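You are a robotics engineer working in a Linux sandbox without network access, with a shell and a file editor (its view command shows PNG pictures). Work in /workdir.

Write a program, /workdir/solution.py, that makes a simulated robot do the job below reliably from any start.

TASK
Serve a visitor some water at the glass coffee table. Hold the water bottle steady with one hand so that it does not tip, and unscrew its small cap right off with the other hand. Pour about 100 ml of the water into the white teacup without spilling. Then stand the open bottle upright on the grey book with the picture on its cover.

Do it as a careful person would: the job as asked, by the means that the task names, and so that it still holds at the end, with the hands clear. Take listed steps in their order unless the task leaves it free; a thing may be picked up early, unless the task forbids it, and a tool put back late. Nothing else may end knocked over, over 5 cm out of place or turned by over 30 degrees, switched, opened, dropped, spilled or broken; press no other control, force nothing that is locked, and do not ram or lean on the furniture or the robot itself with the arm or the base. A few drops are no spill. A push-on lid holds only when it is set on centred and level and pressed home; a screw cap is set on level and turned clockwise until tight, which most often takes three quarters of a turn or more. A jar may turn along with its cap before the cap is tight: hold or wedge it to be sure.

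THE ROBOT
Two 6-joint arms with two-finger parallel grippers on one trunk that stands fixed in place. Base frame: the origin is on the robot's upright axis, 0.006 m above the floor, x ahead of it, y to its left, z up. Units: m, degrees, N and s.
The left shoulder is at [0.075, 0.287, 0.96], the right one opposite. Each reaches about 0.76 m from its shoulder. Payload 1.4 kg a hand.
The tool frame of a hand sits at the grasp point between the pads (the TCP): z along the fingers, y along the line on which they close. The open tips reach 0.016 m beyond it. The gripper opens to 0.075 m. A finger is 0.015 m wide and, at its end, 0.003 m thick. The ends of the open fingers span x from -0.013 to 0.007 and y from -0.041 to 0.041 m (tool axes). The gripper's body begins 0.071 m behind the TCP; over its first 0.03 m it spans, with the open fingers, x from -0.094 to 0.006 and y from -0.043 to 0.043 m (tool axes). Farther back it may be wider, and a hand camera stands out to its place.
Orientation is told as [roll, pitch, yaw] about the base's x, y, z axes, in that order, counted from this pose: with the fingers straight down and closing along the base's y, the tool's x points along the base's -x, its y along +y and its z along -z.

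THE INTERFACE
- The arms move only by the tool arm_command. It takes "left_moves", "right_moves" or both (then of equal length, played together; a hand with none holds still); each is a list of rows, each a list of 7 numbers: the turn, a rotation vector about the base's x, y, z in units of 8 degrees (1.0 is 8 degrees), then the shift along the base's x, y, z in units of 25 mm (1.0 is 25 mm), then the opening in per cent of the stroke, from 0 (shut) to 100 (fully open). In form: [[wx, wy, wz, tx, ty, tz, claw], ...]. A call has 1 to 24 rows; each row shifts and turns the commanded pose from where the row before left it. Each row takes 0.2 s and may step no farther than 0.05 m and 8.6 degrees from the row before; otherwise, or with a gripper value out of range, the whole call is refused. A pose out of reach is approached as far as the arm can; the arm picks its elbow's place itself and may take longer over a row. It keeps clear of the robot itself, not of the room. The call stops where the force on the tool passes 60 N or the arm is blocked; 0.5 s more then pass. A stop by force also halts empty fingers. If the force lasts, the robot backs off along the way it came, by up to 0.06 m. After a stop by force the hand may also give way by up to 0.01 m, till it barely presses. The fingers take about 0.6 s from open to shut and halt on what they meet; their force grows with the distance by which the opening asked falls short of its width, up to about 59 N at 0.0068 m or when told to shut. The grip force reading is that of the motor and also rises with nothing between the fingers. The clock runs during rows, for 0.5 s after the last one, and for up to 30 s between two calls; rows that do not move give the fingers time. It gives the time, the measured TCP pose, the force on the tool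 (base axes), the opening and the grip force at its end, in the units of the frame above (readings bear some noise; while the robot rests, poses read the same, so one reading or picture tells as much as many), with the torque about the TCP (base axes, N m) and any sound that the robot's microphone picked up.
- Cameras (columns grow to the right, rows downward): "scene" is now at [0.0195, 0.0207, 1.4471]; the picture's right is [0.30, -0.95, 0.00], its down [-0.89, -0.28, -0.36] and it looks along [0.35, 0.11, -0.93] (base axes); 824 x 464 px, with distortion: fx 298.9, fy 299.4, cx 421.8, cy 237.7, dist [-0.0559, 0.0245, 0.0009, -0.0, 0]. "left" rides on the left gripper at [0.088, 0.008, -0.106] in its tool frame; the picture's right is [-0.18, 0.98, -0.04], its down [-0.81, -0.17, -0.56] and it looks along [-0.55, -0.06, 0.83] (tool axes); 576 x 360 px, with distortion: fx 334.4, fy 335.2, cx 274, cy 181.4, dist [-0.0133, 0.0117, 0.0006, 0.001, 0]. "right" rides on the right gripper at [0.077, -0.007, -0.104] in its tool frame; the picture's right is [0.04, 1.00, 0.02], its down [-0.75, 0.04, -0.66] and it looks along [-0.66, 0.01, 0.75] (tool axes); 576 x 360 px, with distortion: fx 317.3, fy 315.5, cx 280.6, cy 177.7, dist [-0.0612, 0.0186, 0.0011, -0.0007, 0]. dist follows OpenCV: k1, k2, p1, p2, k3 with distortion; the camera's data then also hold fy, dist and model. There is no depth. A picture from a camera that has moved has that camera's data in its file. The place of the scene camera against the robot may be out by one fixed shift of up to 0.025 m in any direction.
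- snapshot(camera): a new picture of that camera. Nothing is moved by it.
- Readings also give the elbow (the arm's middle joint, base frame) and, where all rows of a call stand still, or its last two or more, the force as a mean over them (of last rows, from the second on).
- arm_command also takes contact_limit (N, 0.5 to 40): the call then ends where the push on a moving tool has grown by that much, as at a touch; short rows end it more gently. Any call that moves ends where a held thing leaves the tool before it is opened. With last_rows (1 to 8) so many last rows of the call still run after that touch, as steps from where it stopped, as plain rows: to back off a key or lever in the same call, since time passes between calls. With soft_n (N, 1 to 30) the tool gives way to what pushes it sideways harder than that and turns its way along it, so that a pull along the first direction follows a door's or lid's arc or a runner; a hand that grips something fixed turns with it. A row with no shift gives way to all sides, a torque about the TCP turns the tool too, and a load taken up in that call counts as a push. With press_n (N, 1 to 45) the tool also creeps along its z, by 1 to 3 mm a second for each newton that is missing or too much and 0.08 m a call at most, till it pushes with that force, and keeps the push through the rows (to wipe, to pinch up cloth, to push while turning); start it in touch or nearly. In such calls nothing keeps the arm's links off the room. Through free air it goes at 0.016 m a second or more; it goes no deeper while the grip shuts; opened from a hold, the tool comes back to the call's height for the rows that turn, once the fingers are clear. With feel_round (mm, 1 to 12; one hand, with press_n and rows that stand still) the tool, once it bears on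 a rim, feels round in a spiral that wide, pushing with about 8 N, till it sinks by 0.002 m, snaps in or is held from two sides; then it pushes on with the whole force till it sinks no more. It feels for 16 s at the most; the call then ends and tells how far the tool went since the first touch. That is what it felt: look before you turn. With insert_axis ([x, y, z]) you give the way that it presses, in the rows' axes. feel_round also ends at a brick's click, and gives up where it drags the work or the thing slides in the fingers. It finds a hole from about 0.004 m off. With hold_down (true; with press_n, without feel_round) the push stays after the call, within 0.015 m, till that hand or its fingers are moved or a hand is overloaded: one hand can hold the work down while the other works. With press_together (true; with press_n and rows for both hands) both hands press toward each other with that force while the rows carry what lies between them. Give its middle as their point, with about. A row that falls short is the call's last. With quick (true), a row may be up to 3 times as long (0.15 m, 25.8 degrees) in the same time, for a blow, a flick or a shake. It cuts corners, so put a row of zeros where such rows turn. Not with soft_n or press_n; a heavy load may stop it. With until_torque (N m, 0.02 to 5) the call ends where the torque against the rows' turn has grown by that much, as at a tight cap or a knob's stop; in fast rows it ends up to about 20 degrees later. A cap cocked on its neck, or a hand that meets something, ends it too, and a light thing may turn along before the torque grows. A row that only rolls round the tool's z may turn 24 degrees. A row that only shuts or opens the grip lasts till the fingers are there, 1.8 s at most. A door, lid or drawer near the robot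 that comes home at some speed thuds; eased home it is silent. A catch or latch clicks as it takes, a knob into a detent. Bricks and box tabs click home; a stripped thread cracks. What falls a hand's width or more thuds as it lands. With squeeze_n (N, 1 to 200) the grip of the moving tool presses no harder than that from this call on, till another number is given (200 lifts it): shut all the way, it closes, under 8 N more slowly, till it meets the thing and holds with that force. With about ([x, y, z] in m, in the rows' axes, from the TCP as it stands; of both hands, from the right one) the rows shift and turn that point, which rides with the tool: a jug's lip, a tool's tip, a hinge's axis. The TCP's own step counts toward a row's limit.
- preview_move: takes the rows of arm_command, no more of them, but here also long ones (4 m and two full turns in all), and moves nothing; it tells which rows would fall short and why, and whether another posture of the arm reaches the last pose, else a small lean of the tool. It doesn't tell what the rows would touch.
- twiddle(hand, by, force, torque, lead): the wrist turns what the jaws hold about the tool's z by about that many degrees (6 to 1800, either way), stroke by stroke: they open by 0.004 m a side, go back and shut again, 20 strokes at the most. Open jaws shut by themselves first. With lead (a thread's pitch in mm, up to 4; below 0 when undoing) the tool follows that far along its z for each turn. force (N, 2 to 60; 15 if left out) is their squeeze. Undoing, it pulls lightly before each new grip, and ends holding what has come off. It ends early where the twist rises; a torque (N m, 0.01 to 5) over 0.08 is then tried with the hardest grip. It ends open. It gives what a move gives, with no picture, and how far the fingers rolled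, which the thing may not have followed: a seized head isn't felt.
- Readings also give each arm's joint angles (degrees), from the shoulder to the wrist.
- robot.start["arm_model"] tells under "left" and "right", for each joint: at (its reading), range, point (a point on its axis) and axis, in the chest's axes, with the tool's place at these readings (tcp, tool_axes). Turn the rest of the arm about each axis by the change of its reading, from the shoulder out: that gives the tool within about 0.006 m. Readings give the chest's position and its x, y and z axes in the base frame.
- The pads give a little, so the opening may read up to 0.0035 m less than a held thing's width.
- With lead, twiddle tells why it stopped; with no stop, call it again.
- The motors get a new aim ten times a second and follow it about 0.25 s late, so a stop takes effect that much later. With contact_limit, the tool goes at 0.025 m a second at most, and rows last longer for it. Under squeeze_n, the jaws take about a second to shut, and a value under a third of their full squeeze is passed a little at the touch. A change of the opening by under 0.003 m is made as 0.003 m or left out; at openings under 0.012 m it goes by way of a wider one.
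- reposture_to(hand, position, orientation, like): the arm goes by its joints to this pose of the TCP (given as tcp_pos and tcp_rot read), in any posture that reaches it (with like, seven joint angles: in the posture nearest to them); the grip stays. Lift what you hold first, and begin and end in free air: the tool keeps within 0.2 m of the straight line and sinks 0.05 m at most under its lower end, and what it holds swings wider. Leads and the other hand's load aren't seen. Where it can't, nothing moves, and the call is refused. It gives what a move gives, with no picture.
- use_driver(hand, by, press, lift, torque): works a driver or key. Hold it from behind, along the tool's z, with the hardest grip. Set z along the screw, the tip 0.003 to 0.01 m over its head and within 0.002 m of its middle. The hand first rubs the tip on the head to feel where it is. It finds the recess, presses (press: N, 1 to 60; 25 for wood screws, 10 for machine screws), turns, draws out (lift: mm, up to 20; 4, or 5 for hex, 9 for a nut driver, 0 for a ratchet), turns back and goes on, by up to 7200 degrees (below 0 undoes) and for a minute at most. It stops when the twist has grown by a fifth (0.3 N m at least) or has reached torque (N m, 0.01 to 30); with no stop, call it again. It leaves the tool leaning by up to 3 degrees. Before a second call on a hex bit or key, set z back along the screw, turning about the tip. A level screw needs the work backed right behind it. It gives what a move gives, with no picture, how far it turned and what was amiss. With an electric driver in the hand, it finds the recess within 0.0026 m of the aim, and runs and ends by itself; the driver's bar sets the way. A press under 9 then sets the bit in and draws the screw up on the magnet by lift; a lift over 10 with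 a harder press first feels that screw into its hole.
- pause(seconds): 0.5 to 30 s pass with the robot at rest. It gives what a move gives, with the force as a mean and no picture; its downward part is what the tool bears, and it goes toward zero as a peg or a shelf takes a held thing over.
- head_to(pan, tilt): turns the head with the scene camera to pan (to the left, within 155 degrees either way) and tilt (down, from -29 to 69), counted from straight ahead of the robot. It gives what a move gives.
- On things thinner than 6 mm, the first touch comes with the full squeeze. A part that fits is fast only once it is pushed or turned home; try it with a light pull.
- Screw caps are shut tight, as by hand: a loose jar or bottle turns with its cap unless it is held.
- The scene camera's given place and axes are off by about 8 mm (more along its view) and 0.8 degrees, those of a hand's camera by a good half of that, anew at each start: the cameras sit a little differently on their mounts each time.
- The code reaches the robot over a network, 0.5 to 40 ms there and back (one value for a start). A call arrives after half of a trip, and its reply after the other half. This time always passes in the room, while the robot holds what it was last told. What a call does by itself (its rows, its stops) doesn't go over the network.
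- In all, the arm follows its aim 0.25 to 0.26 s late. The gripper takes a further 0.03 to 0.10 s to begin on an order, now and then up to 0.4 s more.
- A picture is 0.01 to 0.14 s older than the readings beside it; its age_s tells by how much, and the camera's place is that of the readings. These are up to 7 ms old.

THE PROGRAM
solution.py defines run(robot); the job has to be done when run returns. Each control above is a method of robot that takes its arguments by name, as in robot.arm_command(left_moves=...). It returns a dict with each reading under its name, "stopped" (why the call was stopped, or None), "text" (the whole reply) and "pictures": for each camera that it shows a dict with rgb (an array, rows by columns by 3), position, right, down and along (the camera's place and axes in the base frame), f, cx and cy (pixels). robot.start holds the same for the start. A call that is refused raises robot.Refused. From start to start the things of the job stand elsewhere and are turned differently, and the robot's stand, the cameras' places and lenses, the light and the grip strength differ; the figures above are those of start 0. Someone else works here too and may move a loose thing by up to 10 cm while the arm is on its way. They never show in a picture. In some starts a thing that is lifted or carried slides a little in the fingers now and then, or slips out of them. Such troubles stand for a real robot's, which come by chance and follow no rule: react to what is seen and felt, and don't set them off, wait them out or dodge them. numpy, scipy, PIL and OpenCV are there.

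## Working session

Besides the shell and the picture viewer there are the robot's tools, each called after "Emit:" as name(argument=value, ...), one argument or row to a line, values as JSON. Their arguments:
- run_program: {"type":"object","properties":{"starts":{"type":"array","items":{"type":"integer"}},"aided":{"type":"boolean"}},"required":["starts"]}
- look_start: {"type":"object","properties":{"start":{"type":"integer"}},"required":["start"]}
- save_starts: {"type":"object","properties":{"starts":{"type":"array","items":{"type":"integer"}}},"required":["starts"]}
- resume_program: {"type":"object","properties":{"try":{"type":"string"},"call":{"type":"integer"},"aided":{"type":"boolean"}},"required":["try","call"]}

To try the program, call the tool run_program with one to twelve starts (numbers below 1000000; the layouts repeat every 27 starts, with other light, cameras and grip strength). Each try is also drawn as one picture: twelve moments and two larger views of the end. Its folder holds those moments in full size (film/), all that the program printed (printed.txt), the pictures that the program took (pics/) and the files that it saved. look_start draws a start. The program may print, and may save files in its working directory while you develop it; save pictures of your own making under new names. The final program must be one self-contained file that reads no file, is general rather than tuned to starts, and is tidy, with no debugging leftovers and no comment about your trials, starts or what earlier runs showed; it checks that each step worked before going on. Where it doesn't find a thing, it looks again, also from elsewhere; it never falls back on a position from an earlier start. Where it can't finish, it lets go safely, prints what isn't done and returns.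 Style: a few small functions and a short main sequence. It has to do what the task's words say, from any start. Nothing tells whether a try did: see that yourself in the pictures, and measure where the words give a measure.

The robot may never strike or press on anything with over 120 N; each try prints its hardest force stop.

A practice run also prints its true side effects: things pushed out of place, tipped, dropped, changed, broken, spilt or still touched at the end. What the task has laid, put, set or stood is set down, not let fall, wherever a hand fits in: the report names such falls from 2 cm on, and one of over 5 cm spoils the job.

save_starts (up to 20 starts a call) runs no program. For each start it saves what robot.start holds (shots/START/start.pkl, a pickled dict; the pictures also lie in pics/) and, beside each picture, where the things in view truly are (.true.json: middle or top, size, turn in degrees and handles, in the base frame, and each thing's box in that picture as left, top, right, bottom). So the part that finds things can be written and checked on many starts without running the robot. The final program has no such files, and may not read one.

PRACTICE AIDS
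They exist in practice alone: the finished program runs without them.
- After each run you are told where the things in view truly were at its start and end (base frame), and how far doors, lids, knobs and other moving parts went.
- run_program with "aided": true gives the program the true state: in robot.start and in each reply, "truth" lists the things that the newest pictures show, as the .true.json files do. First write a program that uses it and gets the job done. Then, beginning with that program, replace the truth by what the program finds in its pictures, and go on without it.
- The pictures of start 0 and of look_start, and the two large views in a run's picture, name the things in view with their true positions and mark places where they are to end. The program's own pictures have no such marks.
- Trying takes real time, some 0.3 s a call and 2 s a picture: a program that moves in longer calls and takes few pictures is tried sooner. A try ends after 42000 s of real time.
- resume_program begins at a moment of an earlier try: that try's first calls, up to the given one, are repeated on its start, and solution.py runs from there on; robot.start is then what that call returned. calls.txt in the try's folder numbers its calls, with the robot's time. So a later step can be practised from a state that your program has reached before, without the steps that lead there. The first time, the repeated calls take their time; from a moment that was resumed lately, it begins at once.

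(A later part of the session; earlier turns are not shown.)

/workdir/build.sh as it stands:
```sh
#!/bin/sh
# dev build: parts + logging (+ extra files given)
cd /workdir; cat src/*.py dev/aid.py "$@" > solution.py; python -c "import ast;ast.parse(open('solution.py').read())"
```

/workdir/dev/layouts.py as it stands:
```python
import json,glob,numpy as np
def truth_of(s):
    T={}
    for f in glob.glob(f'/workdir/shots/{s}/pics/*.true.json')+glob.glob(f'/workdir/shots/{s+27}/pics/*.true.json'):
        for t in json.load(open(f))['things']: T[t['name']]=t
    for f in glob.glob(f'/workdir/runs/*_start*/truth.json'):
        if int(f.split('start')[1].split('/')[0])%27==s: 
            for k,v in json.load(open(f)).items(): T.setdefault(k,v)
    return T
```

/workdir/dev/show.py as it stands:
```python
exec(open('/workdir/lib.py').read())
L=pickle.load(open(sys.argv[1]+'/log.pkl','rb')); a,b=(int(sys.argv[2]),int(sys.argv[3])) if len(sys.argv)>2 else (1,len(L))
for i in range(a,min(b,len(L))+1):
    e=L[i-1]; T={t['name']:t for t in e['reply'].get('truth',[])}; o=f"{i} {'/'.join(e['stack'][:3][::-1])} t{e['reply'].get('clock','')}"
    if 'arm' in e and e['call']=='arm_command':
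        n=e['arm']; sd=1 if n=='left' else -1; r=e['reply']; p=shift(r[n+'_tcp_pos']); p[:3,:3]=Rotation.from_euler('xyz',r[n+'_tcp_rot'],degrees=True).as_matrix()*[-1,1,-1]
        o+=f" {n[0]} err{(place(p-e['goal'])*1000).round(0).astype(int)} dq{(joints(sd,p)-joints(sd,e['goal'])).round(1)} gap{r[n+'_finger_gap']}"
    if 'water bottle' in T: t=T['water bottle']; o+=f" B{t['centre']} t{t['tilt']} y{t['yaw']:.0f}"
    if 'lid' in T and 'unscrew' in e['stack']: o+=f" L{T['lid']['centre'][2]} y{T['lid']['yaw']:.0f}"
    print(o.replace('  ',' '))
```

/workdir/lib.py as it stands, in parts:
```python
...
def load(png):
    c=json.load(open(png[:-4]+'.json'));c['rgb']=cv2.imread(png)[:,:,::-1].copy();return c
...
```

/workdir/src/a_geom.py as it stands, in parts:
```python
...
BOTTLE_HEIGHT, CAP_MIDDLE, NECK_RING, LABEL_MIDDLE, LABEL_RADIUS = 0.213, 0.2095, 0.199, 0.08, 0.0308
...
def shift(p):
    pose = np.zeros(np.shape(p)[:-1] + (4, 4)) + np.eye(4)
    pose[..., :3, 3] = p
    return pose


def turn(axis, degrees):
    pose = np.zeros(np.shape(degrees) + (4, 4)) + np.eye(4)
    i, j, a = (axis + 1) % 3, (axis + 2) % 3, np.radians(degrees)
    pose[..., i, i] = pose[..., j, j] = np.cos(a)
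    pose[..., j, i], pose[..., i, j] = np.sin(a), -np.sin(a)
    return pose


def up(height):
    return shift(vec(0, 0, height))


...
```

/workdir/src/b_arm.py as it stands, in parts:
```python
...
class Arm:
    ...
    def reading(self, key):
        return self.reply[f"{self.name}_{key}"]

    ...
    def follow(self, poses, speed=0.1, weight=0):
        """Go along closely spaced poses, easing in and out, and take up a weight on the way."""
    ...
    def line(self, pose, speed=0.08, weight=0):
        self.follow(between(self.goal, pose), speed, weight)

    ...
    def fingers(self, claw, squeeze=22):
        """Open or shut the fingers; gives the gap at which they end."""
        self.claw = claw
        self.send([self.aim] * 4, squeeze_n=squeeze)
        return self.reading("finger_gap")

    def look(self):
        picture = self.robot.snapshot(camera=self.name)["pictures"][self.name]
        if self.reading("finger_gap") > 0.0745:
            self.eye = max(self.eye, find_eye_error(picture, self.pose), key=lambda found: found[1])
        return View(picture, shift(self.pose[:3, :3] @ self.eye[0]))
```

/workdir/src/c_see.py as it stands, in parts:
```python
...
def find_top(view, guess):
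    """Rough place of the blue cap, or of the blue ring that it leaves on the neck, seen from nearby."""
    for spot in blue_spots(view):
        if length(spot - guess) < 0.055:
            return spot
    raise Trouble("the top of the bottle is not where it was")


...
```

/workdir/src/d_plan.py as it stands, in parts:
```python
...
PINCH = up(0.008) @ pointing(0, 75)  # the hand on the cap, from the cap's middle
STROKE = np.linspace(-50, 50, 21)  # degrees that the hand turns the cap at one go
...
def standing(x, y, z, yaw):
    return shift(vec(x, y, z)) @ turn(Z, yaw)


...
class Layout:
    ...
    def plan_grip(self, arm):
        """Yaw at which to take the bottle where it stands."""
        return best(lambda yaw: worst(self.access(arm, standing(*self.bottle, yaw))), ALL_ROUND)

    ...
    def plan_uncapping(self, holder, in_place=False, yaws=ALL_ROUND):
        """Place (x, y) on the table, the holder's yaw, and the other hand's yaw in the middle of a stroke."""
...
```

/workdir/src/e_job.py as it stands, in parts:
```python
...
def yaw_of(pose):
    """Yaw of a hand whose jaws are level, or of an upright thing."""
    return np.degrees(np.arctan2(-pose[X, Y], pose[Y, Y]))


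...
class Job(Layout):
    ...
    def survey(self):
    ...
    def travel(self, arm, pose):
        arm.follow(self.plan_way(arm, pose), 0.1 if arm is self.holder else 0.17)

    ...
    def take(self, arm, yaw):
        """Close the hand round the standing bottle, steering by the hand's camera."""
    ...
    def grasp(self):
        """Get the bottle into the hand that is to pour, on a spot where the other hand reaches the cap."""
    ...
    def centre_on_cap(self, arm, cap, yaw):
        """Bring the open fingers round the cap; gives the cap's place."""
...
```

Emit:
run_program(
  starts=[0,1,3,4,7,9,12,16],
  aided=true,
)

```text
start 0: the program ran to its end; ended at 105 s after 35 calls; force stops 0; side effects: none; picture: runs/021_start0/film.png
truly, at the start (base frame, m): water bottle middle [0.359, -0.099, 0.513], turned 45.0 degrees; teacup middle [0.275, 0.244, 0.438], turned -9.0 degrees; grey design book middle [0.361, -0.368, 0.459], turned -94.0 degrees; lid middle [0.359, -0.099, 0.617], turned 45.0 degrees; grey design book cover middle [0.362, -0.368, 0.469], turned to -0.0 degrees (shut 0.0, open 175.0); black photo book cover middle [0.374, -0.344, 0.445], turned to -0.0 degrees (shut 0.0, open 175.0); black photo book middle [0.376, -0.344, 0.427], turned 86.0 degrees; glass coffee table middle [0.372, -0.178, 0.205], turned -94.0 degrees
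truly, at the end (base frame, m): water bottle middle [0.359, -0.099, 0.513], turned 45.0 degrees; teacup middle [0.275, 0.244, 0.438], turned -9.0 degrees; grey design book middle [0.361, -0.368, 0.459], turned -94.0 degrees
truly, parts that move: grey design book cover turns from 0 (shut) to 175 (open) degrees: -0 at the start, -0 to -0 on the way, -0 at the end; black photo book cover turns from 0 (shut) to 175 (open) degrees: -0 at the start, -0 to -0 on the way, -0 at the end
Not done: survey the cup or the book is not in sight

start 1: the program crashed; ended at 71 s after 39 calls; force stops 0; side effects: water bottle is still touched; picture: runs/021_start1/film.png
truly, at the start (base frame, m): water bottle middle [0.441, 0.131, 0.511], turned -155.0 degrees; teacup middle [0.47, 0.307, 0.435], turned 80.0 degrees; grey design book middle [0.522, -0.213, 0.458], turned 159.0 degrees; lid middle [0.441, 0.131, 0.614], turned -155.0 degrees; grey design book cover middle [0.521, -0.215, 0.469], turned to -0.0 degrees (shut 0.0, open 175.0)
truly, at the end (base frame, m): water bottle middle [0.473, 0.035, 0.511], turned 101.0 degrees; teacup middle [0.47, 0.307, 0.435], turned 80.0 degrees; grey design book middle [0.522, -0.213, 0.458], turned 159.0 degrees; lid middle [0.471, 0.033, 0.615], turned 101.0 degrees; glass coffee table middle [0.521, -0.029, 0.203], turned -96.0 degrees; grey design book cover middle [0.521, -0.215, 0.469], turned to -0.0 degrees (shut 0.0, open 175.0); black photo book cover middle [0.528, -0.217, 0.444], turned to -0.0 degrees (shut 0.0, open 175.0); black photo book middle [0.528, -0.216, 0.425], turned 164.0 degrees
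truly, parts that move: grey design book cover turns from 0 (shut) to 175 (open) degrees: -0 at the start, -0 to -0 on the way, -0 at the end; black photo book cover turns from 0 (shut) to 175 (open) degrees: -0 at the start, -0 to -0 on the way, -0 at the end
Traceback (most recent call last):
  File "solution.py", line 955, in run
    try: _run(_Proxy(robot))
         ~~~~^^^^^^^^^^^^^^^
  File "solution.py", line 925, in run
    step()
    ~~~~^^
  File "solution.py", line 820, in grasp
    self.set_down(standing(x, y, self.table[Z, 3], yaw))
    ~~~~~~~~~~~~~^^^^^^^^^^^^^^^^^^^^^^^^^^^^^^^^^^^^^^^
  File "solution.py", line 782, in set_down
    arm.lower(0.07)
    ~~~~~~~~~^^^^^^
  File "solution.py", line 215, in lower
    return self.send([self.goal])
           ~~~~~~~~~^^^^^^^^^^^^^
  File "solution.py", line 165, in send
    self.reply = self.other.reply = self.robot.arm_command(**{self.name + "_moves": rows}, **options)
                                    ~~~~~~~~~~~~~~~~~~~~~~^^^^^^^^^^^^^^^^^^^^^^^^^^^^^^^^^^^^^^^^^^^
  File "solution.py", line 945, in call
    r = getattr(s._r, n)(**kw)
Refused: row 1 steps farther than a row can; nothing moved

start 3: the program ran to its end; ended at 287 s after 162 calls; force stops 0; side effects: water bottle broken; spilled 36 ml or g; something was spilt; picture: runs/021_start3/film.png
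truly, at the start (base frame, m): water bottle middle [0.595, 0.195, 0.524], turned -115.0 degrees; teacup middle [0.483, 0.408, 0.449], turned 130.0 degrees; grey design book middle [0.612, -0.087, 0.468], turned 30.0 degrees; lid middle [0.595, 0.195, 0.628], turned -115.0 degrees
truly, at the end (base frame, m): water bottle middle [0.569, -0.069, 0.586], turned -140.0 degrees; teacup middle [0.483, 0.408, 0.449], turned 130.0 degrees; grey design book middle [0.612, -0.087, 0.468], turned 30.0 degrees
truly, parts that move: grey design book cover turns from 0 (shut) to 175 (open) degrees: -0 at the start, -0 to -0 on the way, -0 at the end; black photo book cover turns from 0 (shut) to 175 (open) degrees: -0 at the start, -0 to -0 on the way, -0 at the end

start 4: the program ran to its end; ended at 98 s after 54 calls; force stops 0; side effects: none; picture: runs/021_start4/film.png
truly, at the start (base frame, m): water bottle middle [0.589, 0.15, 0.51], turned -160.0 degrees; teacup middle [0.369, 0.141, 0.435], turned 52.0 degrees; grey design book middle [0.5, -0.33, 0.455], turned -161.0 degrees; lid middle [0.589, 0.15, 0.614], turned -160.0 degrees
truly, at the end (base frame, m): water bottle middle [0.513, 0.031, 0.51], turned 140.0 degrees; teacup middle [0.369, 0.141, 0.435], turned 52.0 degrees; grey design book middle [0.5, -0.33, 0.455], turned -161.0 degrees; lid middle [0.513, 0.031, 0.614], turned 140.0 degrees; glass coffee table middle [0.53, -0.149, 0.202], turned -94.0 degrees; grey design book cover middle [0.5, -0.331, 0.466], turned to -0.0 degrees (shut 0.0, open 175.0); black photo book cover middle [0.514, -0.324, 0.442], turned to -0.0 degrees (shut 0.0, open 175.0); black photo book middle [0.515, -0.325, 0.423], turned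 25.0 degrees
truly, parts that move: black photo book cover turns from 0 (shut) to 175 (open) degrees: -0 at the start, -0 to -0 on the way, -0 at the end; grey design book cover turns from 0 (shut) to 175 (open) degrees: -0 at the start, -0 to -0 on the way, -0 at the end
Not done: grasp the bottle does not stand where it should

start 7: the program ran to its end; ended at 277 s after 164 calls; force stops 0; side effects: none; picture: runs/021_start7/film.png
truly, at the start (base frame, m): water bottle middle [0.558, -0.009, 0.524], turned 73.0 degrees; teacup middle [0.445, 0.088, 0.449], turned -95.0 degrees; grey design book middle [0.6, -0.313, 0.467], turned 3.0 degrees; lid middle [0.558, -0.009, 0.628], turned 73.0 degrees; grey design book cover middle [0.6, -0.311, 0.476], turned to -0.0 degrees (shut 0.0, open 175.0); black photo book cover middle [0.584, -0.33, 0.454], turned to -0.0 degrees (shut 0.0, open 175.0); black photo book middle [0.584, -0.329, 0.436], turned 179.0 degrees; glass coffee table middle [0.571, -0.18, 0.216], turned -93.0 degrees
truly, at the end (base frame, m): water bottle middle [0.612, -0.306, 0.584], turned -5.0 degrees; teacup middle [0.445, 0.088, 0.449], turned -95.0 degrees; grey design book middle [0.6, -0.313, 0.466], turned 3.0 degrees
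truly, parts that move: grey design book cover turns from 0 (shut) to 175 (open) degrees: -0 at the start, -0 to -0 on the way, -0 at the end; black photo book cover turns from 0 (shut) to 175 (open) degrees: -0 at the start, -0 to -0 on the way, -0 at the end

start 9: the program ran to its end; ended at 38 s after 13 calls; force stops 0; side effects: none; picture: runs/021_start9/film.png
truly, at the start (base frame, m): water bottle middle [0.331, -0.068, 0.513], turned -72.0 degrees; teacup middle [0.403, 0.06, 0.438], turned 172.0 degrees; grey design book middle [0.547, -0.454, 0.457], turned -102.0 degrees; lid middle [0.331, -0.068, 0.617], turned -72.0 degrees; grey design book cover middle [0.549, -0.454, 0.467], turned to -0.0 degrees (shut 0.0, open 175.0); black photo book cover middle [0.554, -0.441, 0.444], turned to -0.0 degrees (shut 0.0, open 175.0); black photo book middle [0.556, -0.442, 0.426], turned 74.0 degrees; glass coffee table middle [0.533, -0.245, 0.205], turned -87.0 degrees
truly, at the end (base frame, m): water bottle middle [0.331, -0.068, 0.513], turned -72.0 degrees; teacup middle [0.403, 0.06, 0.438], turned 172.0 degrees; grey design book middle [0.547, -0.454, 0.457], turned -102.0 degrees; lid middle [0.331, -0.068, 0.617], turned -72.0 degrees; glass coffee table middle [0.533, -0.245, 0.205], turned -87.0 degrees; black photo book cover middle [0.554, -0.441, 0.444], turned to -0.0 degrees (shut 0.0, open 175.0); grey design book cover middle [0.549, -0.454, 0.467], turned to -0.0 degrees (shut 0.0, open 175.0); black photo book middle [0.556, -0.442, 0.426], turned 74.0 degrees
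truly, parts that move: grey design book cover turns from 0 (shut) to 175 (open) degrees: -0 at the start, -0 to -0 on the way, -0 at the end; black photo book cover turns from 0 (shut) to 175 (open) degrees: -0 at the start, -0 to -0 on the way, -0 at the end
Not done: grasp the bottle does not stand where it should

start 12: the program ran to its end; ended at 115 s after 76 calls; force stops 0; side effects: water bottle is still touched; picture: runs/021_start12/film.png
truly, at the start (base frame, m): water bottle middle [0.551, 0.058, 0.522], turned -132.0 degrees; teacup middle [0.531, 0.326, 0.447], turned -125.0 degrees; grey design book middle [0.565, -0.228, 0.467], turned -145.0 degrees; lid middle [0.551, 0.058, 0.626], turned -132.0 degrees; grey design book cover middle [0.566, -0.229, 0.477], turned to -0.0 degrees (shut 0.0, open 175.0)
truly, at the end (base frame, m): water bottle middle [0.482, 0.031, 0.523], turned 169.0 degrees; teacup middle [0.531, 0.326, 0.447], turned -125.0 degrees; grey design book middle [0.565, -0.228, 0.467], turned -145.0 degrees; lid middle [0.489, 0.035, 0.628], turned -85.0 degrees; glass coffee table middle [0.572, -0.014, 0.214], turned -94.0 degrees; black photo book cover middle [0.572, -0.21, 0.453], turned to -0.0 degrees (shut 0.0, open 175.0); black photo book middle [0.573, -0.211, 0.435], turned 44.0 degrees; grey design book cover middle [0.566, -0.229, 0.477], turned to -0.0 degrees (shut 0.0, open 175.0)
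truly, parts that move: grey design book cover turns from 0 (shut) to 175 (open) degrees: -0 at the start, -0 to -0 on the way, -0 at the end; black photo book cover turns from 0 (shut) to 175 (open) degrees: -0 at the start, -0 to -0 on the way, -0 at the end
Not done: unscrew the right arm cannot reach that far

start 16: the program ran to its end; ended at 147 s after 81 calls; force stops 0; side effects: water bottle is still touched; picture: runs/021_start16/film.png
truly, at the start (base frame, m): water bottle middle [0.488, -0.051, 0.51], turned 112.0 degrees; teacup middle [0.418, 0.175, 0.435], turned 170.0 degrees; grey design book middle [0.648, -0.377, 0.458], turned -33.0 degrees; lid middle [0.488, -0.051, 0.614], turned 112.0 degrees
truly, at the end (base frame, m): water bottle middle [0.477, -0.039, 0.511], turned 112.0 degrees; teacup middle [0.418, 0.175, 0.435], turned 170.0 degrees; grey design book middle [0.648, -0.377, 0.458], turned -33.0 degrees; lid middle [0.438, -0.211, 0.41], turned -110.0 degrees; glass coffee table middle [0.608, -0.228, 0.202], turned -88.0 degrees; grey design book cover middle [0.649, -0.376, 0.469], turned to -0.0 degrees (shut 0.0, open 175.0); black photo book cover middle [0.646, -0.385, 0.444], turned to -0.0 degrees (shut 0.0, open 175.0); black photo book middle [0.647, -0.384, 0.424], turned 145.0 degrees
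truly, parts that move: grey design book cover turns from 0 (shut) to 175 (open) degrees: -0 at the start, -0 to -0 on the way, -0 at the end; black photo book cover turns from 0 (shut) to 175 (open) degrees: -0 at the start, -0 to -0 on the way, -0 at the end
Not done: pour the left arm was stopped: stopped in row 5 (left hand): the held thing left the tool; the commanded pose is now the measured one
```

```bash
cd /workdir && for s in 3 4 9 12 16; do echo "== $s"; cat runs/021_start$s/notes.txt | cut -c1-170; done
```

```text
== 3
7 book 0.9015 [ 0.6136 -0.0923  0.475 ]
7 cup 0.7172 [0.4976 0.3992 0.472 ]
11 book 0.9012 [ 0.6136 -0.0923  0.475 ]
11 cup 0.6948 [0.4976 0.3992 0.472 ]
13 label fit 0.64 [ 3.1  1.4 -4.2] [0.9 1.5]
15 label fit 0.67 [1.6 2.1 0.9] [ 0.7 -0. ]
18 label fit 0.66 [0.4 0.6 0.9] [ 0.6 -0.8]
21 held [0.5946 0.1974 0.4141] [-0.0006 -0.      0.0802] 0.0547
22 scene error [-0.0052  0.0027  0.    ]
25 hold 0.87 [0.4] [0.5]
27 hold 0.83 [0.6] [0.3]
37 hold 0.83 [0.4] [0.2]
37 set down [0.4324 0.0598 0.4198] [ 0.0091 -0.0052  0.0057] 1.7311
42 cap fit 0.9366 [0.4311 0.063  0.6315] [ 0.0049 -0.0003 -0.0047]
46 cap fit 0.9412 [0.4297 0.0665 0.6322] [ 0.0052  0.0003 -0.0039]
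49 stroke 0.0307 [-0.04 -0.54 -0.07] [ 0.0006 -0.0037 -0.0007]
50 pull 0.0016 0.0506
54 cap fit 0.9333 [0.4363 0.0617 0.6315] [ 0.0047 -0.0002 -0.003 ]
60 cap fit 0.946 [0.4356 0.0615 0.6332] [ 0.0037 -0.0002 -0.0031]
63 cap fit 0.9412 [0.436  0.0623 0.6325] [ 0.0046  0.0001 -0.0032]
68 stroke 0.0304 [ 0.01 -0.64 -0.18] [-0.0017  0.0006  0.0019]
69 pull 0.0013 0.0506
73 cap fit 0.9395 [0.4366 0.0607 0.6333] [ 0.0051 -0.     -0.0031]
77 stroke 0.031 [ 0.03 -0.12 -0.06] [-0.0072 -0.0021 -0.0002]
78 pull 0.0125 0.0506
79 pull 0.026 0.0506
90 cap down [0.0023 0.0023 0.0079]
95 book 0.8962 [ 0.6083 -0.0895  0.4791]
95 cup 0.3527 [ 0.3673 -0.333   0.4761]
95 pour -61.0839 23.6103 [ 83.3655  48.2245   0.3851 -84.8948]
98 hold 0.59 [4.] [13.6]
98 slipped [-0.012   0.0022  0.073 ] 25.8833
107 hold 0.7 [1.1] [1.8]
111 hold 0.7 [1.2] [2.1]
115 hold 0.71 [0.7] [2.1]
119 hold 0.71 [1.] [2.]
123 hold 0.71 [1.] [2.]
127 hold 0.71 [1.1] [2.2]
131 hold 0.72 [1.1] [2.]
135 hold 0.69 [0.4] [0.7]
140 book 0.9024 [ 0.6083 -0.0895  0.4791]
140 cup 0.6378 [0.4898 0.402  0.4761]
143 hold 0.64 [2.] [1.6]
155 hold 0.64 [1.2] [0.4]
155 set down [ 0.5865 -0.0844  0.4869] [ 0.0067 -0.0034  0.0124] 0.9478
159 label fit 0.62 [ -5.6   2.8 -15.2] [1.2 3.1]
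== 4
8 book 0.8264 [ 0.5193 -0.3512  0.475 ]
8 cup 0.539 [0.3763 0.1183 0.472 ]
12 book 0.8276 [ 0.5193 -0.3452  0.475 ]
12 cup 0.4112 [0.3763 0.1183 0.472 ]
14 label fit 0.51 [ 1.1  1.9 -2.8] [-0.2  3.4]
16 label fit 0.65 [-5.8  0.8  2. ] [-0.1 -0.9]
18 label fit 0.62 [-0.2  0.5  0.5] [-0.7 -1.8]
22 held [0.5845 0.1498 0.4144] [-0.0003 -0.      0.0781] 0.0597
23 scene error [-0.0187  0.0106  0.    ]
26 hold 0.81 [0.4] [0.6]
28 hold 0.78 [0.5] [0.2]
41 hold 0.77 [0.4] [0.5]
41 set down [0.5139 0.0273 0.4127] [ 0.0112 -0.0042 -0.0017] 1.6054
45 label fit 0.61 [-3.4  2.2 -0.4] [ 2.4 -1.8]
52 book 0.5903 [ 0.7225 -0.1787  0.4794]
52 cup 0.4246 [0.355  0.1288 0.4764]
54 label fit 0.33 [ 6.8  1.  -6.2] [-1.9  3. ]
== 9
7 book 0.7619 [ 0.5406 -0.4772  0.475 ]
7 cup 0.707 [0.4156 0.0383 0.472 ]
11 book 0.4462 [ 0.7386 -0.5252  0.475 ]
11 cup 0.6649 [0.4156 0.0383 0.472 ]
13 label fit 0.41 [20.4  5.5 -9.6] [0.9 0.8]
== 12
7 book 0.8739 [ 0.5845 -0.2412  0.475 ]
7 cup 0.7427 [0.56   0.3308 0.472 ]
11 book 0.8737 [ 0.5845 -0.2412  0.475 ]
11 cup 0.7442 [0.56   0.3308 0.472 ]
13 label fit 0.59 [ 5.4 -3.1 -1.7] [-1.4  1.1]
17 label fit 0.7 [-10.6   1.8   4.8] [-1.9 -4.6]
19 label fit 0.66 [-1.6  2.6 -1.2] [-2.5 -4.1]
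23 held [0.5416 0.0537 0.4348] [ 0.0003 -0.      0.0789] 0.058
24 scene error [-0.0172  0.0078  0.    ]
27 hold 0.85 [0.6] [0.6]
30 hold 0.81 [1.4] [3.1]
30 slipped [0.0017 0.0005 0.0816] 19.1688
43 hold 0.82 [0.1] [0.2]
43 set down [0.4603 0.0146 0.4319] [ 0.0095 -0.0049 -0.0029] 1.3924
48 cap fit 0.8885 [0.4807 0.0238 0.6207] [-0.0004 -0.0001  0.0006]
54 cap fit 0.8018 [0.479  0.0243 0.622 ] [-0.0004  0.0003  0.0016]
59 stroke 0.0298 [-0.05  0.35 -0.09] [-0.0083  0.0026  0.0001]
60 pull 0.0017 0.0578
64 cap fit 0.6256 [0.4864 0.0292 0.6218] [-0.0003 -0.0002  0.0027]
70 cap fit 0.6182 [0.4888 0.0342 0.6236] [-0.0007 -0.0007  0.0026]
76 cap fit 0.6194 [0.4949 0.0427 0.6239] [0.002  0.0003 0.0008]
== 16
7 book 0.8201 [ 0.6578 -0.3796  0.475 ]
7 cup 0.6072 [0.4388 0.1734 0.472 ]
11 book 0.8209 [ 0.6578 -0.3796  0.475 ]
11 cup 0.4273 [0.4388 0.1734 0.472 ]
13 label fit 0.72 [ 3.5 -3.7 -4.8] [-1.3  3.3]
18 label fit 0.75 [-3.5  1.3  5.1] [-1.5 -1.7]
21 label fit 0.74 [-0.8  1.6 -1.2] [-1.3 -1.1]
25 held [ 0.4843 -0.0572  0.4075] [0.0008 0.     0.081 ] 0.0615
26 scene error [-0.0156 -0.0032  0.    ]
31 cap fit 0.9365 [ 0.4898 -0.0419  0.6102] [ 0.0015  0.0014 -0.0018]
33 cap fit 0.8675 [ 0.4911 -0.0412  0.6096] [ 0.0024  0.0017 -0.0021]
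36 stroke 0.0304 [ 0.15 -0.12 -0.08] [-0.004  -0.0019  0.0037]
37 pull 0.0011 0.0615
41 cap fit 0.8341 [ 0.4945 -0.038   0.6125] [ 0.0007  0.0006 -0.0001]
43 cap fit 0.8895 [ 0.4917 -0.0405  0.6126] [ 0.001   0.0007 -0.0014]
49 stroke 0.0305 [ 0.06  0.   -0.1 ] [-0.005  -0.0027  0.0017]
50 pull 0.001 0.0615
54 cap fit 0.8367 [ 0.4924 -0.0406  0.6136] [ 0.0019  0.0015 -0.0017]
57 stroke 0.0305 [ 0.04 -0.03 -0.03] [-0.0048 -0.0035  0.0002]
58 pull 0.0113 0.0615
59 pull 0.0266 0.0615
74 cap down [ 0.0043 -0.0001 -0.0021]
79 book 0.8345 [ 0.6482 -0.3888  0.4725]
79 cup 0.3253 [0.3557 0.1627 0.4695]
79 pour -91.5902 1.3274 [ 61.7208  55.3215   0.3351 120.    ]
81 !! stopped in row 5 (left hand): the held thing left the tool; the commanded pose is now the measured one ['stopped in row 5 (left hand): the held thing left the tool;
```

```bash
cd /workdir && cat > /tmp/g.py <<'EOF'
exec(open('lib.py').read())
for d in sorted(glob.glob('runs/01[89]_*')+glob.glob('runs/02*')):
    if not os.path.exists(d+'/log.pkl'): continue
    L=pickle.load(open(d+'/log.pkl','rb')); h=None; o=[]; last=None
    for i,e in enumerate(L):
        r=e['reply']
        if 'fingers' in e['stack'] and 'take' in e['stack']: h=e['arm']; o.append(f"|{h[0]} sq{e['kw'].get('squeeze_n')}")
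        if 'let_go' in e['stack']: h=None
        if h and h+'_finger_gap' in r:
            g=(r[h+'_finger_gap'],r[h+'_grasp_force'])
            if last is None or abs(g[0]-last[0])>0.0003 or abs(g[1]-last[1])>2: o.append(f"{i+1}:{g[0]*1e3:.1f}/{g[1]}"); last=g
    print(d[5:],' '.join(o))
EOF
python /tmp/g.py; python dev/show.py runs/021_start16 78 82
```

```text
018_start12 |l sq45 19:57.6/41.6 24:57.2/38.7 43:56.8/36.7
018_start16 |l sq45 22:58.7/48.2 57:58.4/47.4 66:57.5/41.8
018_start3 |l sq45 21:54.1/40.8 42:35.5/35.0 43:33.6/34.3 62:32.3/35.8 63:30.7/37.2
018_start5 |l sq45 20:57.1/38.5 32:62.1/53.4 33:56.6/40.1 67:57.0/38.8 73:56.6/37.1 77:57.0/38.8 80:57.1/40.9 103:56.6/37.4
019_start12 
019_start3 
019_start30 
020_start12 |l sq22 19:58.2/17.9
020_start16 |l sq22 23:61.5/18.4 62:61.2/19.3 63:61.5/19.7 65:61.2/19.3
020_start3 |l sq22 22:54.7/19.2
020_start5 |l sq22 22:59.7/18.1 75:58.7/19.1 116:58.0/20.1 |r sq22
021_start0 
021_start1 |l sq22 21:62.6/17.9 25:62.1/15.8 27:61.4/17.8
021_start12 |l sq22 22:58.0/20.0 28:57.6/19.3
021_start16 |l sq22 24:61.5/18.8 81:39.9/20.4
021_start3 |l sq22 20:54.7/18.6 49:51.2/18.2 50:50.6/17.9 133:49.9/18.6
021_start4 |l sq22 21:59.7/17.5
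021_start7 |r sq22 23:58.0/18.0 27:57.7/19.2
021_start9 
78 travel/follow/send t142.1 r err[3 0 2] dq[ 0.3 0.2 -0.6 0.4 0.1 0.1] gap0.075 B[0.49, -0.049, 0.51] t0 y112
79 pour/scene t B[0.49, -0.049, 0.51] t0 y112
80 line/follow/send t145.1 l err[ 2 -1 2] dq[-0.2 0.2 -0.4 -0.5 -0.6 0.1] gap0.0615 B[0.49, -0.049, 0.51] t0 y112
81 line/follow/send t147.3 l err[ 21 -15 35] dq[-0.3 -1.3 -1.1 -4.7 -0.6 0.2] gap0.0399 B[0.477, -0.039, 0.511] t2 y112
```

```bash
cd /workdir && cat > dev/x_sq.py <<'EOF'
BOTTLE_SQUEEZE=4
def _run(robot):
    job=Job(robot); job.survey()
    arm=max(job.arms,key=lambda a:job.plan_grip(a)[1]); yaw,=job.plan_grip(arm)[0]
    job.take(arm,yaw); g=arm.goal; B=shift(job.bottle)
    for dy,dz in [(0,0),(6,0),(12,0),(-6,0),(-12,0),(0,-0.012),(0,0.012),(0,0.025),(0,0)]:
        arm.fingers(100); arm.line(B@turn(Z,dy)@up(dz)@np.linalg.inv(B)@g)
        o=[]
        for s in (4,8,11,14,18,22):
            gap=arm.fingers(0,s); o.append(f"{gap*1e3:.1f}/{arm.reading('grasp_force'):.0f}")
        print(dy,dz,*o)
    arm.fingers(100)
EOF
./build.sh dev/x_sq.py
```

```text
(no output)
```

Emit:
run_program(
  starts=[3,30,16],
  aided=true,
)

```text
start 3: the program ran to its end; ended at 146 s after 94 calls; force stops 0; side effects: none; picture: runs/022_start3/film.png
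truly, at the start (base frame, m): water bottle middle [0.595, 0.195, 0.524], turned -115.0 degrees; teacup middle [0.483, 0.408, 0.449], turned 130.0 degrees; grey design book middle [0.612, -0.087, 0.468], turned 30.0 degrees; lid middle [0.595, 0.195, 0.628], turned -115.0 degrees
truly, at the end (base frame, m): water bottle middle [0.593, 0.195, 0.524], turned -114.0 degrees; grey design book middle [0.612, -0.087, 0.468], turned 30.0 degrees; lid middle [0.593, 0.195, 0.628], turned -114.0 degrees; glass coffee table middle [0.56, 0.067, 0.216], turned -84.0 degrees; grey design book cover middle [0.611, -0.086, 0.478], turned to -0.0 degrees (shut 0.0, open 175.0); black photo book cover middle [0.608, -0.093, 0.455], turned to -0.0 degrees (shut 0.0, open 175.0); black photo book middle [0.608, -0.091, 0.437], turned -161.0 degrees
truly, parts that move: grey design book cover turns from 0 (shut) to 175 (open) degrees: -0 at the start, -0 to -0 on the way, -0 at the end; black photo book cover turns from 0 (shut) to 175 (open) degrees: -0 at the start, -0 to -0 on the way, -0 at the end
0 0 56.3/5 57.0/9 57.0/9 56.0/12 55.4/15 54.7/18
6 0 60.2/4 57.9/10 57.9/10 57.9/10 57.0/14 56.3/18
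12 0 59.8/7 59.8/7 58.2/10 58.2/10 57.3/14 56.6/18
-6 0 59.8/4 57.3/11 57.3/10 57.3/11 56.3/14 55.7/18
-12 0 59.2/7 59.2/7 59.2/7 58.2/11 57.3/14 56.6/18
0 -0.012 59.5/3 57.0/8 57.0/8 56.3/11 55.4/15 55.0/18
0 0.012 59.5/4 56.6/10 56.6/10 56.6/10 55.4/15 54.7/19
0 0.025 59.5/3 56.0/7 56.6/10 56.6/10 55.7/14 54.7/20
0 0 56.3/20 56.6/10 56.6/10 56.6/10 55.4/14 54.7/18

start 30: the program ran to its end; ended at 147 s after 96 calls; force stops 0; side effects: none; picture: runs/022_start30/film.png
truly, at the start (base frame, m): water bottle middle [0.595, 0.195, 0.524], turned -115.0 degrees; teacup middle [0.483, 0.408, 0.449], turned 130.0 degrees; grey design book middle [0.612, -0.088, 0.468], turned 30.0 degrees; lid middle [0.595, 0.195, 0.628], turned -115.0 degrees; grey design book cover middle [0.611, -0.086, 0.478], turned to -0.0 degrees (shut 0.0, open 175.0); black photo book cover middle [0.608, -0.093, 0.455], turned to -0.0 degrees (shut 0.0, open 175.0); black photo book middle [0.608, -0.091, 0.437], turned -161.0 degrees
truly, at the end (base frame, m): water bottle middle [0.594, 0.193, 0.524], turned -114.0 degrees; grey design book middle [0.612, -0.088, 0.468], turned 30.0 degrees; lid middle [0.594, 0.193, 0.628], turned -114.0 degrees; glass coffee table middle [0.56, 0.067, 0.216], turned -84.0 degrees; grey design book cover middle [0.611, -0.086, 0.478], turned to -0.0 degrees (shut 0.0, open 175.0); black photo book cover middle [0.608, -0.093, 0.455], turned to -0.0 degrees (shut 0.0, open 175.0); black photo book middle [0.608, -0.091, 0.437], turned -161.0 degrees
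truly, parts that move: grey design book cover turns from 0 (shut) to 175 (open) degrees: -0 at the start, -0 to -0 on the way, -0 at the end; black photo book cover turns from 0 (shut) to 175 (open) degrees: -0 at the start, -0 to -0 on the way, -0 at the end
0 0 57.9/8 57.9/7 57.9/8 57.0/10 55.7/15 55.0/18
6 0 61.1/3 60.2/5 58.9/7 57.9/11 57.0/15 56.6/19
12 0 61.4/4 58.2/11 58.2/11 58.2/11 57.6/14 57.0/18
-6 0 60.2/4 57.6/10 57.3/10 57.3/10 56.3/14 55.7/18
-12 0 60.2/5 60.2/4 58.2/10 58.2/10 57.3/14 56.3/20
0 -0.012 57.9/7 57.9/7 57.9/7 57.0/11 55.7/15 55.0/18
0 0.012 57.9/7 57.9/7 57.9/7 57.0/10 55.7/15 55.0/18
0 0.025 57.6/23 57.3/8 57.3/9 56.6/11 56.0/15 55.0/18
0 0 57.6/7 57.6/6 57.6/6 56.6/11 55.4/15 55.0/18

start 16: the program ran to its end; ended at 148 s after 95 calls; force stops 0; side effects: none; picture: runs/022_start16/film.png
truly, at the start (base frame, m): water bottle middle [0.488, -0.051, 0.51], turned 112.0 degrees; teacup middle [0.418, 0.175, 0.435], turned 170.0 degrees; grey design book middle [0.648, -0.377, 0.458], turned -33.0 degrees; lid middle [0.488, -0.051, 0.614], turned 112.0 degrees
truly, at the end (base frame, m): water bottle middle [0.485, -0.051, 0.51], turned 111.0 degrees; teacup middle [0.418, 0.175, 0.435], turned 170.0 degrees; grey design book middle [0.648, -0.377, 0.458], turned -33.0 degrees; lid middle [0.485, -0.051, 0.614], turned 111.0 degrees; glass coffee table middle [0.608, -0.228, 0.202], turned -88.0 degrees; grey design book cover middle [0.649, -0.376, 0.469], turned to -0.0 degrees (shut 0.0, open 175.0); black photo book cover middle [0.646, -0.385, 0.444], turned to -0.0 degrees (shut 0.0, open 175.0); black photo book middle [0.647, -0.384, 0.424], turned 145.0 degrees
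truly, parts that move: grey design book cover turns from 0 (shut) to 175 (open) degrees: -0 at the start, -0 to -0 on the way, -0 at the end; black photo book cover turns from 0 (shut) to 175 (open) degrees: -0 at the start, -0 to -0 on the way, -0 at the end
0 0 61.3/6 61.3/7 61.0/9 60.5/12 60.1/18 59.9/20
6 0 60.8/8 60.8/8 60.8/8 60.3/12 59.6/17 59.5/19
12 0 62.0/6 62.0/6 61.7/9 61.3/12 60.8/18 60.5/19
-6 0 62.9/5 62.7/6 62.4/8 61.9/13 61.3/18 61.0/19
-12 0 62.7/6 62.7/6 62.4/8 62.0/12 61.5/17 61.2/19
0 -0.012 61.5/5 61.5/5 60.6/11 60.6/11 60.2/15 59.9/19
0 0.012 61.2/8 61.2/7 61.2/8 60.6/12 60.1/17 59.9/19
0 0.025 61.5/6 61.5/6 61.0/9 60.6/12 60.1/17 59.9/19
0 0 60.8/8 60.8/8 60.8/8 60.3/12 59.6/17 59.5/19
```

```bash
cd /workdir && cat > /tmp/g.py <<'EOF'
exec(open('lib.py').read())
R=[]
for d in sorted(glob.glob('runs/02*')):
    if not os.path.exists(d+'/log.pkl'): continue
    L=pickle.load(open(d+'/log.pkl','rb'))
    for i,e in enumerate(L):
        r=e['reply']
        if 'fingers' in e['stack'] and e['kw'].get('squeeze_n')==22 and 0.05<r[e['arm']+'_finger_gap']<0.066 and e['kw'][e['arm']+'_moves'][0][6]==0:
            T={t['name']:t for t in r['truth']}
            if 'water bottle' in T: R.append((round((yaw_of(e['pose'])-T['water bottle']['yaw'])%180),r[e['arm']+'_finger_gap'],r[e['arm']+'_grasp_force'],d[5:]))
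for r in sorted(set(R)): print(r)
EOF
python /tmp/g.py
```

```text
(1, 0.0626, 17.9, '021_start1')
(12, 0.0583, 19.2, '020_start5')
(28, 0.0615, 18.4, '020_start16')
(28, 0.0615, 18.8, '021_start16')
(92, 0.0566, 18.3, '022_start3')
(93, 0.0563, 19.8, '022_start30')
(98, 0.0557, 18.1, '022_start3')
(99, 0.0557, 17.7, '022_start30')
(103, 0.0547, 17.6, '022_start3')
(103, 0.0547, 18.6, '021_start3')
(103, 0.0547, 18.6, '022_start3')
(103, 0.0547, 20.1, '022_start3')
(103, 0.055, 18.3, '022_start3')
(104, 0.0547, 18.1, '022_start3')
(104, 0.0547, 19.2, '020_start3')
(104, 0.055, 18.1, '022_start30')
(104, 0.055, 18.3, '022_start30')
(104, 0.055, 18.5, '022_start30')
(105, 0.055, 18.4, '022_start30')
(105, 0.055, 18.5, '022_start30')
(106, 0.058, 20.0, '021_start12')
(106, 0.0582, 17.9, '020_start12')
(109, 0.0563, 17.8, '022_start3')
(110, 0.0566, 18.6, '022_start30')
(115, 0.0566, 17.8, '022_start3')
(116, 0.057, 17.5, '022_start30')
(118, 0.0612, 19.1, '022_start16')
(124, 0.061, 18.7, '022_start16')
(129, 0.0599, 18.6, '022_start16')
(130, 0.0599, 19.5, '022_start16')
(131, 0.0595, 19.2, '022_start16')
(131, 0.0599, 19.1, '022_start16')
(131, 0.0599, 19.3, '022_start16')
(135, 0.0595, 18.6, '022_start16')
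(138, 0.058, 18.0, '021_start7')
(138, 0.0597, 17.5, '021_start4')
(141, 0.0605, 19.1, '022_start16')
(143, 0.0597, 18.1, '020_start5')
```

```bash
cd /workdir && cat > dev/x_sq.py <<'EOF'
BOTTLE_SQUEEZE=10
def _run(robot):
    job=Job(robot); job.survey(); job.grasp()
    holder, arm = job.holder, job.holder.other
    yaws = job.plan_uncapping(holder, True, [yaw_of(holder.goal)] * 2)[0][3] + STROKE
    cap = job.bottle + [0, 0, CAP_MIDDLE]
    job.travel(arm, standing(*cap, yaws[0]) @ shift([-0.02, 0, 0.055]) @ PINCH)
    cap = find_top(arm.look(), cap); arm.claw = 70
    arm.line(up(0.025) @ standing(*cap, yaws[0]) @ PINCH)
    def T(): 
        T={t['name']:t for t in arm.reply['truth']}; return round(T['water bottle']['yaw']),round(T['lid']['yaw'])
    for k in range(2):
        cap = job.centre_on_cap(arm, cap, yaws[0]); poses = standing(*cap, yaws) @ PINCH
        arm.fingers(0,30); o=[]
        for i in range(0,20,2):
            arm.follow(poses[i:i+3]); o.append(f"{T()} {arm.reading('torque')[2]} {holder.reading('finger_gap')*1e3:.1f};")
        print(*o); arm.fingers(70); arm.follow(poses[::-1], 0.17)
    o=[]
    for s in (11,12,13,14,15,16,17,18,19,20,21,22):
        gap=holder.fingers(0,s); o.append(f"{s}:{gap*1e3:.1f}/{holder.reading('grasp_force'):.0f}")
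    print(*o)
EOF
./build.sh dev/x_sq.py
```

```text
(no output)
```

Emit:
run_program(
  starts=[3,30],
  aided=true,
)

```text
start 3: the program ran to its end; ended at 154 s after 96 calls; force stops 0; side effects: water bottle broken; water bottle is still touched; picture: runs/023_start3/film.png
truly, at the start (base frame, m): water bottle middle [0.595, 0.195, 0.524], turned -115.0 degrees; teacup middle [0.483, 0.408, 0.449], turned 130.0 degrees; grey design book middle [0.612, -0.087, 0.468], turned 30.0 degrees; lid middle [0.595, 0.195, 0.628], turned -115.0 degrees
truly, at the end (base frame, m): water bottle middle [0.432, 0.062, 0.525], turned 171.0 degrees; teacup middle [0.483, 0.408, 0.449], turned 130.0 degrees; grey design book middle [0.612, -0.087, 0.468], turned 30.0 degrees; lid middle [0.434, 0.059, 0.63], turned 7.0 degrees; glass coffee table middle [0.56, 0.067, 0.216], turned -84.0 degrees; grey design book cover middle [0.611, -0.086, 0.478], turned to -0.0 degrees (shut 0.0, open 175.0); black photo book cover middle [0.608, -0.093, 0.455], turned to -0.0 degrees (shut 0.0, open 175.0); black photo book middle [0.608, -0.091, 0.437], turned -161.0 degrees
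truly, parts that move: grey design book cover turns from 0 (shut) to 175 (open) degrees: -0 at the start, -0 to -0 on the way, -0 at the end; black photo book cover turns from 0 (shut) to 175 (open) degrees: -0 at the start, -0 to -0 on the way, -0 at the end
(170, 180) -0.1 57.3; (170, -170) -0.07 57.3; (170, -160) -0.07 57.3; (170, -150) -0.11 57.3; (170, -140) -0.09 57.3; (171, -130) -0.12 57.3; (171, -120) -0.1 57.6; (171, -110) -0.08 57.6; (171, -100) -0.05 57.6; (171, -91) -0.08 57.6;
(170, -82) -0.1 57.3; (171, -72) -0.07 57.3; (171, -62) -0.06 57.6; (171, -52) -0.02 57.3; (171, -42) -0.11 57.6; (171, -32) -0.1 57.6; (171, -22) -0.08 57.6; (172, -12) -0.09 57.6; (172, -2) -0.18 57.6; (172, 8) -0.05 57.6;
11:57.6/8 12:57.6/9 13:57.6/9 14:57.6/9 15:57.0/12 16:57.0/11 17:56.3/14 18:56.0/15 19:55.4/15 20:55.0/16 21:53.1/17 22:51.8/18

start 30: the program ran to its end; ended at 147 s after 86 calls; force stops 0; side effects: water bottle is still touched; picture: runs/023_start30/film.png
truly, at the start (base frame, m): water bottle middle [0.595, 0.195, 0.524], turned -115.0 degrees; teacup middle [0.483, 0.408, 0.449], turned 130.0 degrees; grey design book middle [0.612, -0.088, 0.468], turned 30.0 degrees; lid middle [0.595, 0.195, 0.628], turned -115.0 degrees; grey design book cover middle [0.611, -0.086, 0.478], turned to -0.0 degrees (shut 0.0, open 175.0); black photo book cover middle [0.608, -0.093, 0.455], turned to -0.0 degrees (shut 0.0, open 175.0); black photo book middle [0.608, -0.091, 0.437], turned -161.0 degrees
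truly, at the end (base frame, m): water bottle middle [0.428, 0.061, 0.525], turned 170.0 degrees; teacup middle [0.483, 0.408, 0.449], turned 130.0 degrees; grey design book middle [0.612, -0.088, 0.468], turned 30.0 degrees; lid middle [0.43, 0.056, 0.631], turned 6.0 degrees; glass coffee table middle [0.56, 0.067, 0.216], turned -84.0 degrees; grey design book cover middle [0.611, -0.086, 0.478], turned to -0.0 degrees (shut 0.0, open 175.0); black photo book cover middle [0.608, -0.093, 0.455], turned to -0.0 degrees (shut 0.0, open 175.0); black photo book middle [0.608, -0.091, 0.437], turned -161.0 degrees
truly, parts that move: grey design book cover turns from 0 (shut) to 175 (open) degrees: -0 at the start, -0 to -0 on the way, -0 at the end; black photo book cover turns from 0 (shut) to 175 (open) degrees: -0 at the start, -0 to -0 on the way, -0 at the end
(169, 178) -0.33 57.6; (170, -172) -0.24 57.6; (170, -161) -0.12 57.6; (170, -151) -0.1 57.6; (170, -141) -0.09 57.6; (170, -131) -0.12 57.6; (171, -121) -0.14 57.6; (171, -111) -0.12 57.6; (171, -102) -0.05 57.6; (171, -92) -0.08 57.6;
(170, -83) -0.09 57.6; (170, -72) -0.12 57.6; (170, -62) -0.1 57.6; (171, -52) -0.08 57.6; (171, -42) -0.09 57.6; (171, -32) -0.1 57.6; (171, -22) -0.09 57.6; (171, -12) -0.08 57.9; (171, -2) -0.13 57.9; (172, 7) -0.12 57.9;
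11:57.6/8 12:57.6/9 13:57.6/8 14:57.6/8 15:57.0/11 16:57.0/11 17:56.3/13 18:56.0/15 19:56.0/15 20:55.4/16 21:53.8/17 22:53.1/18
```

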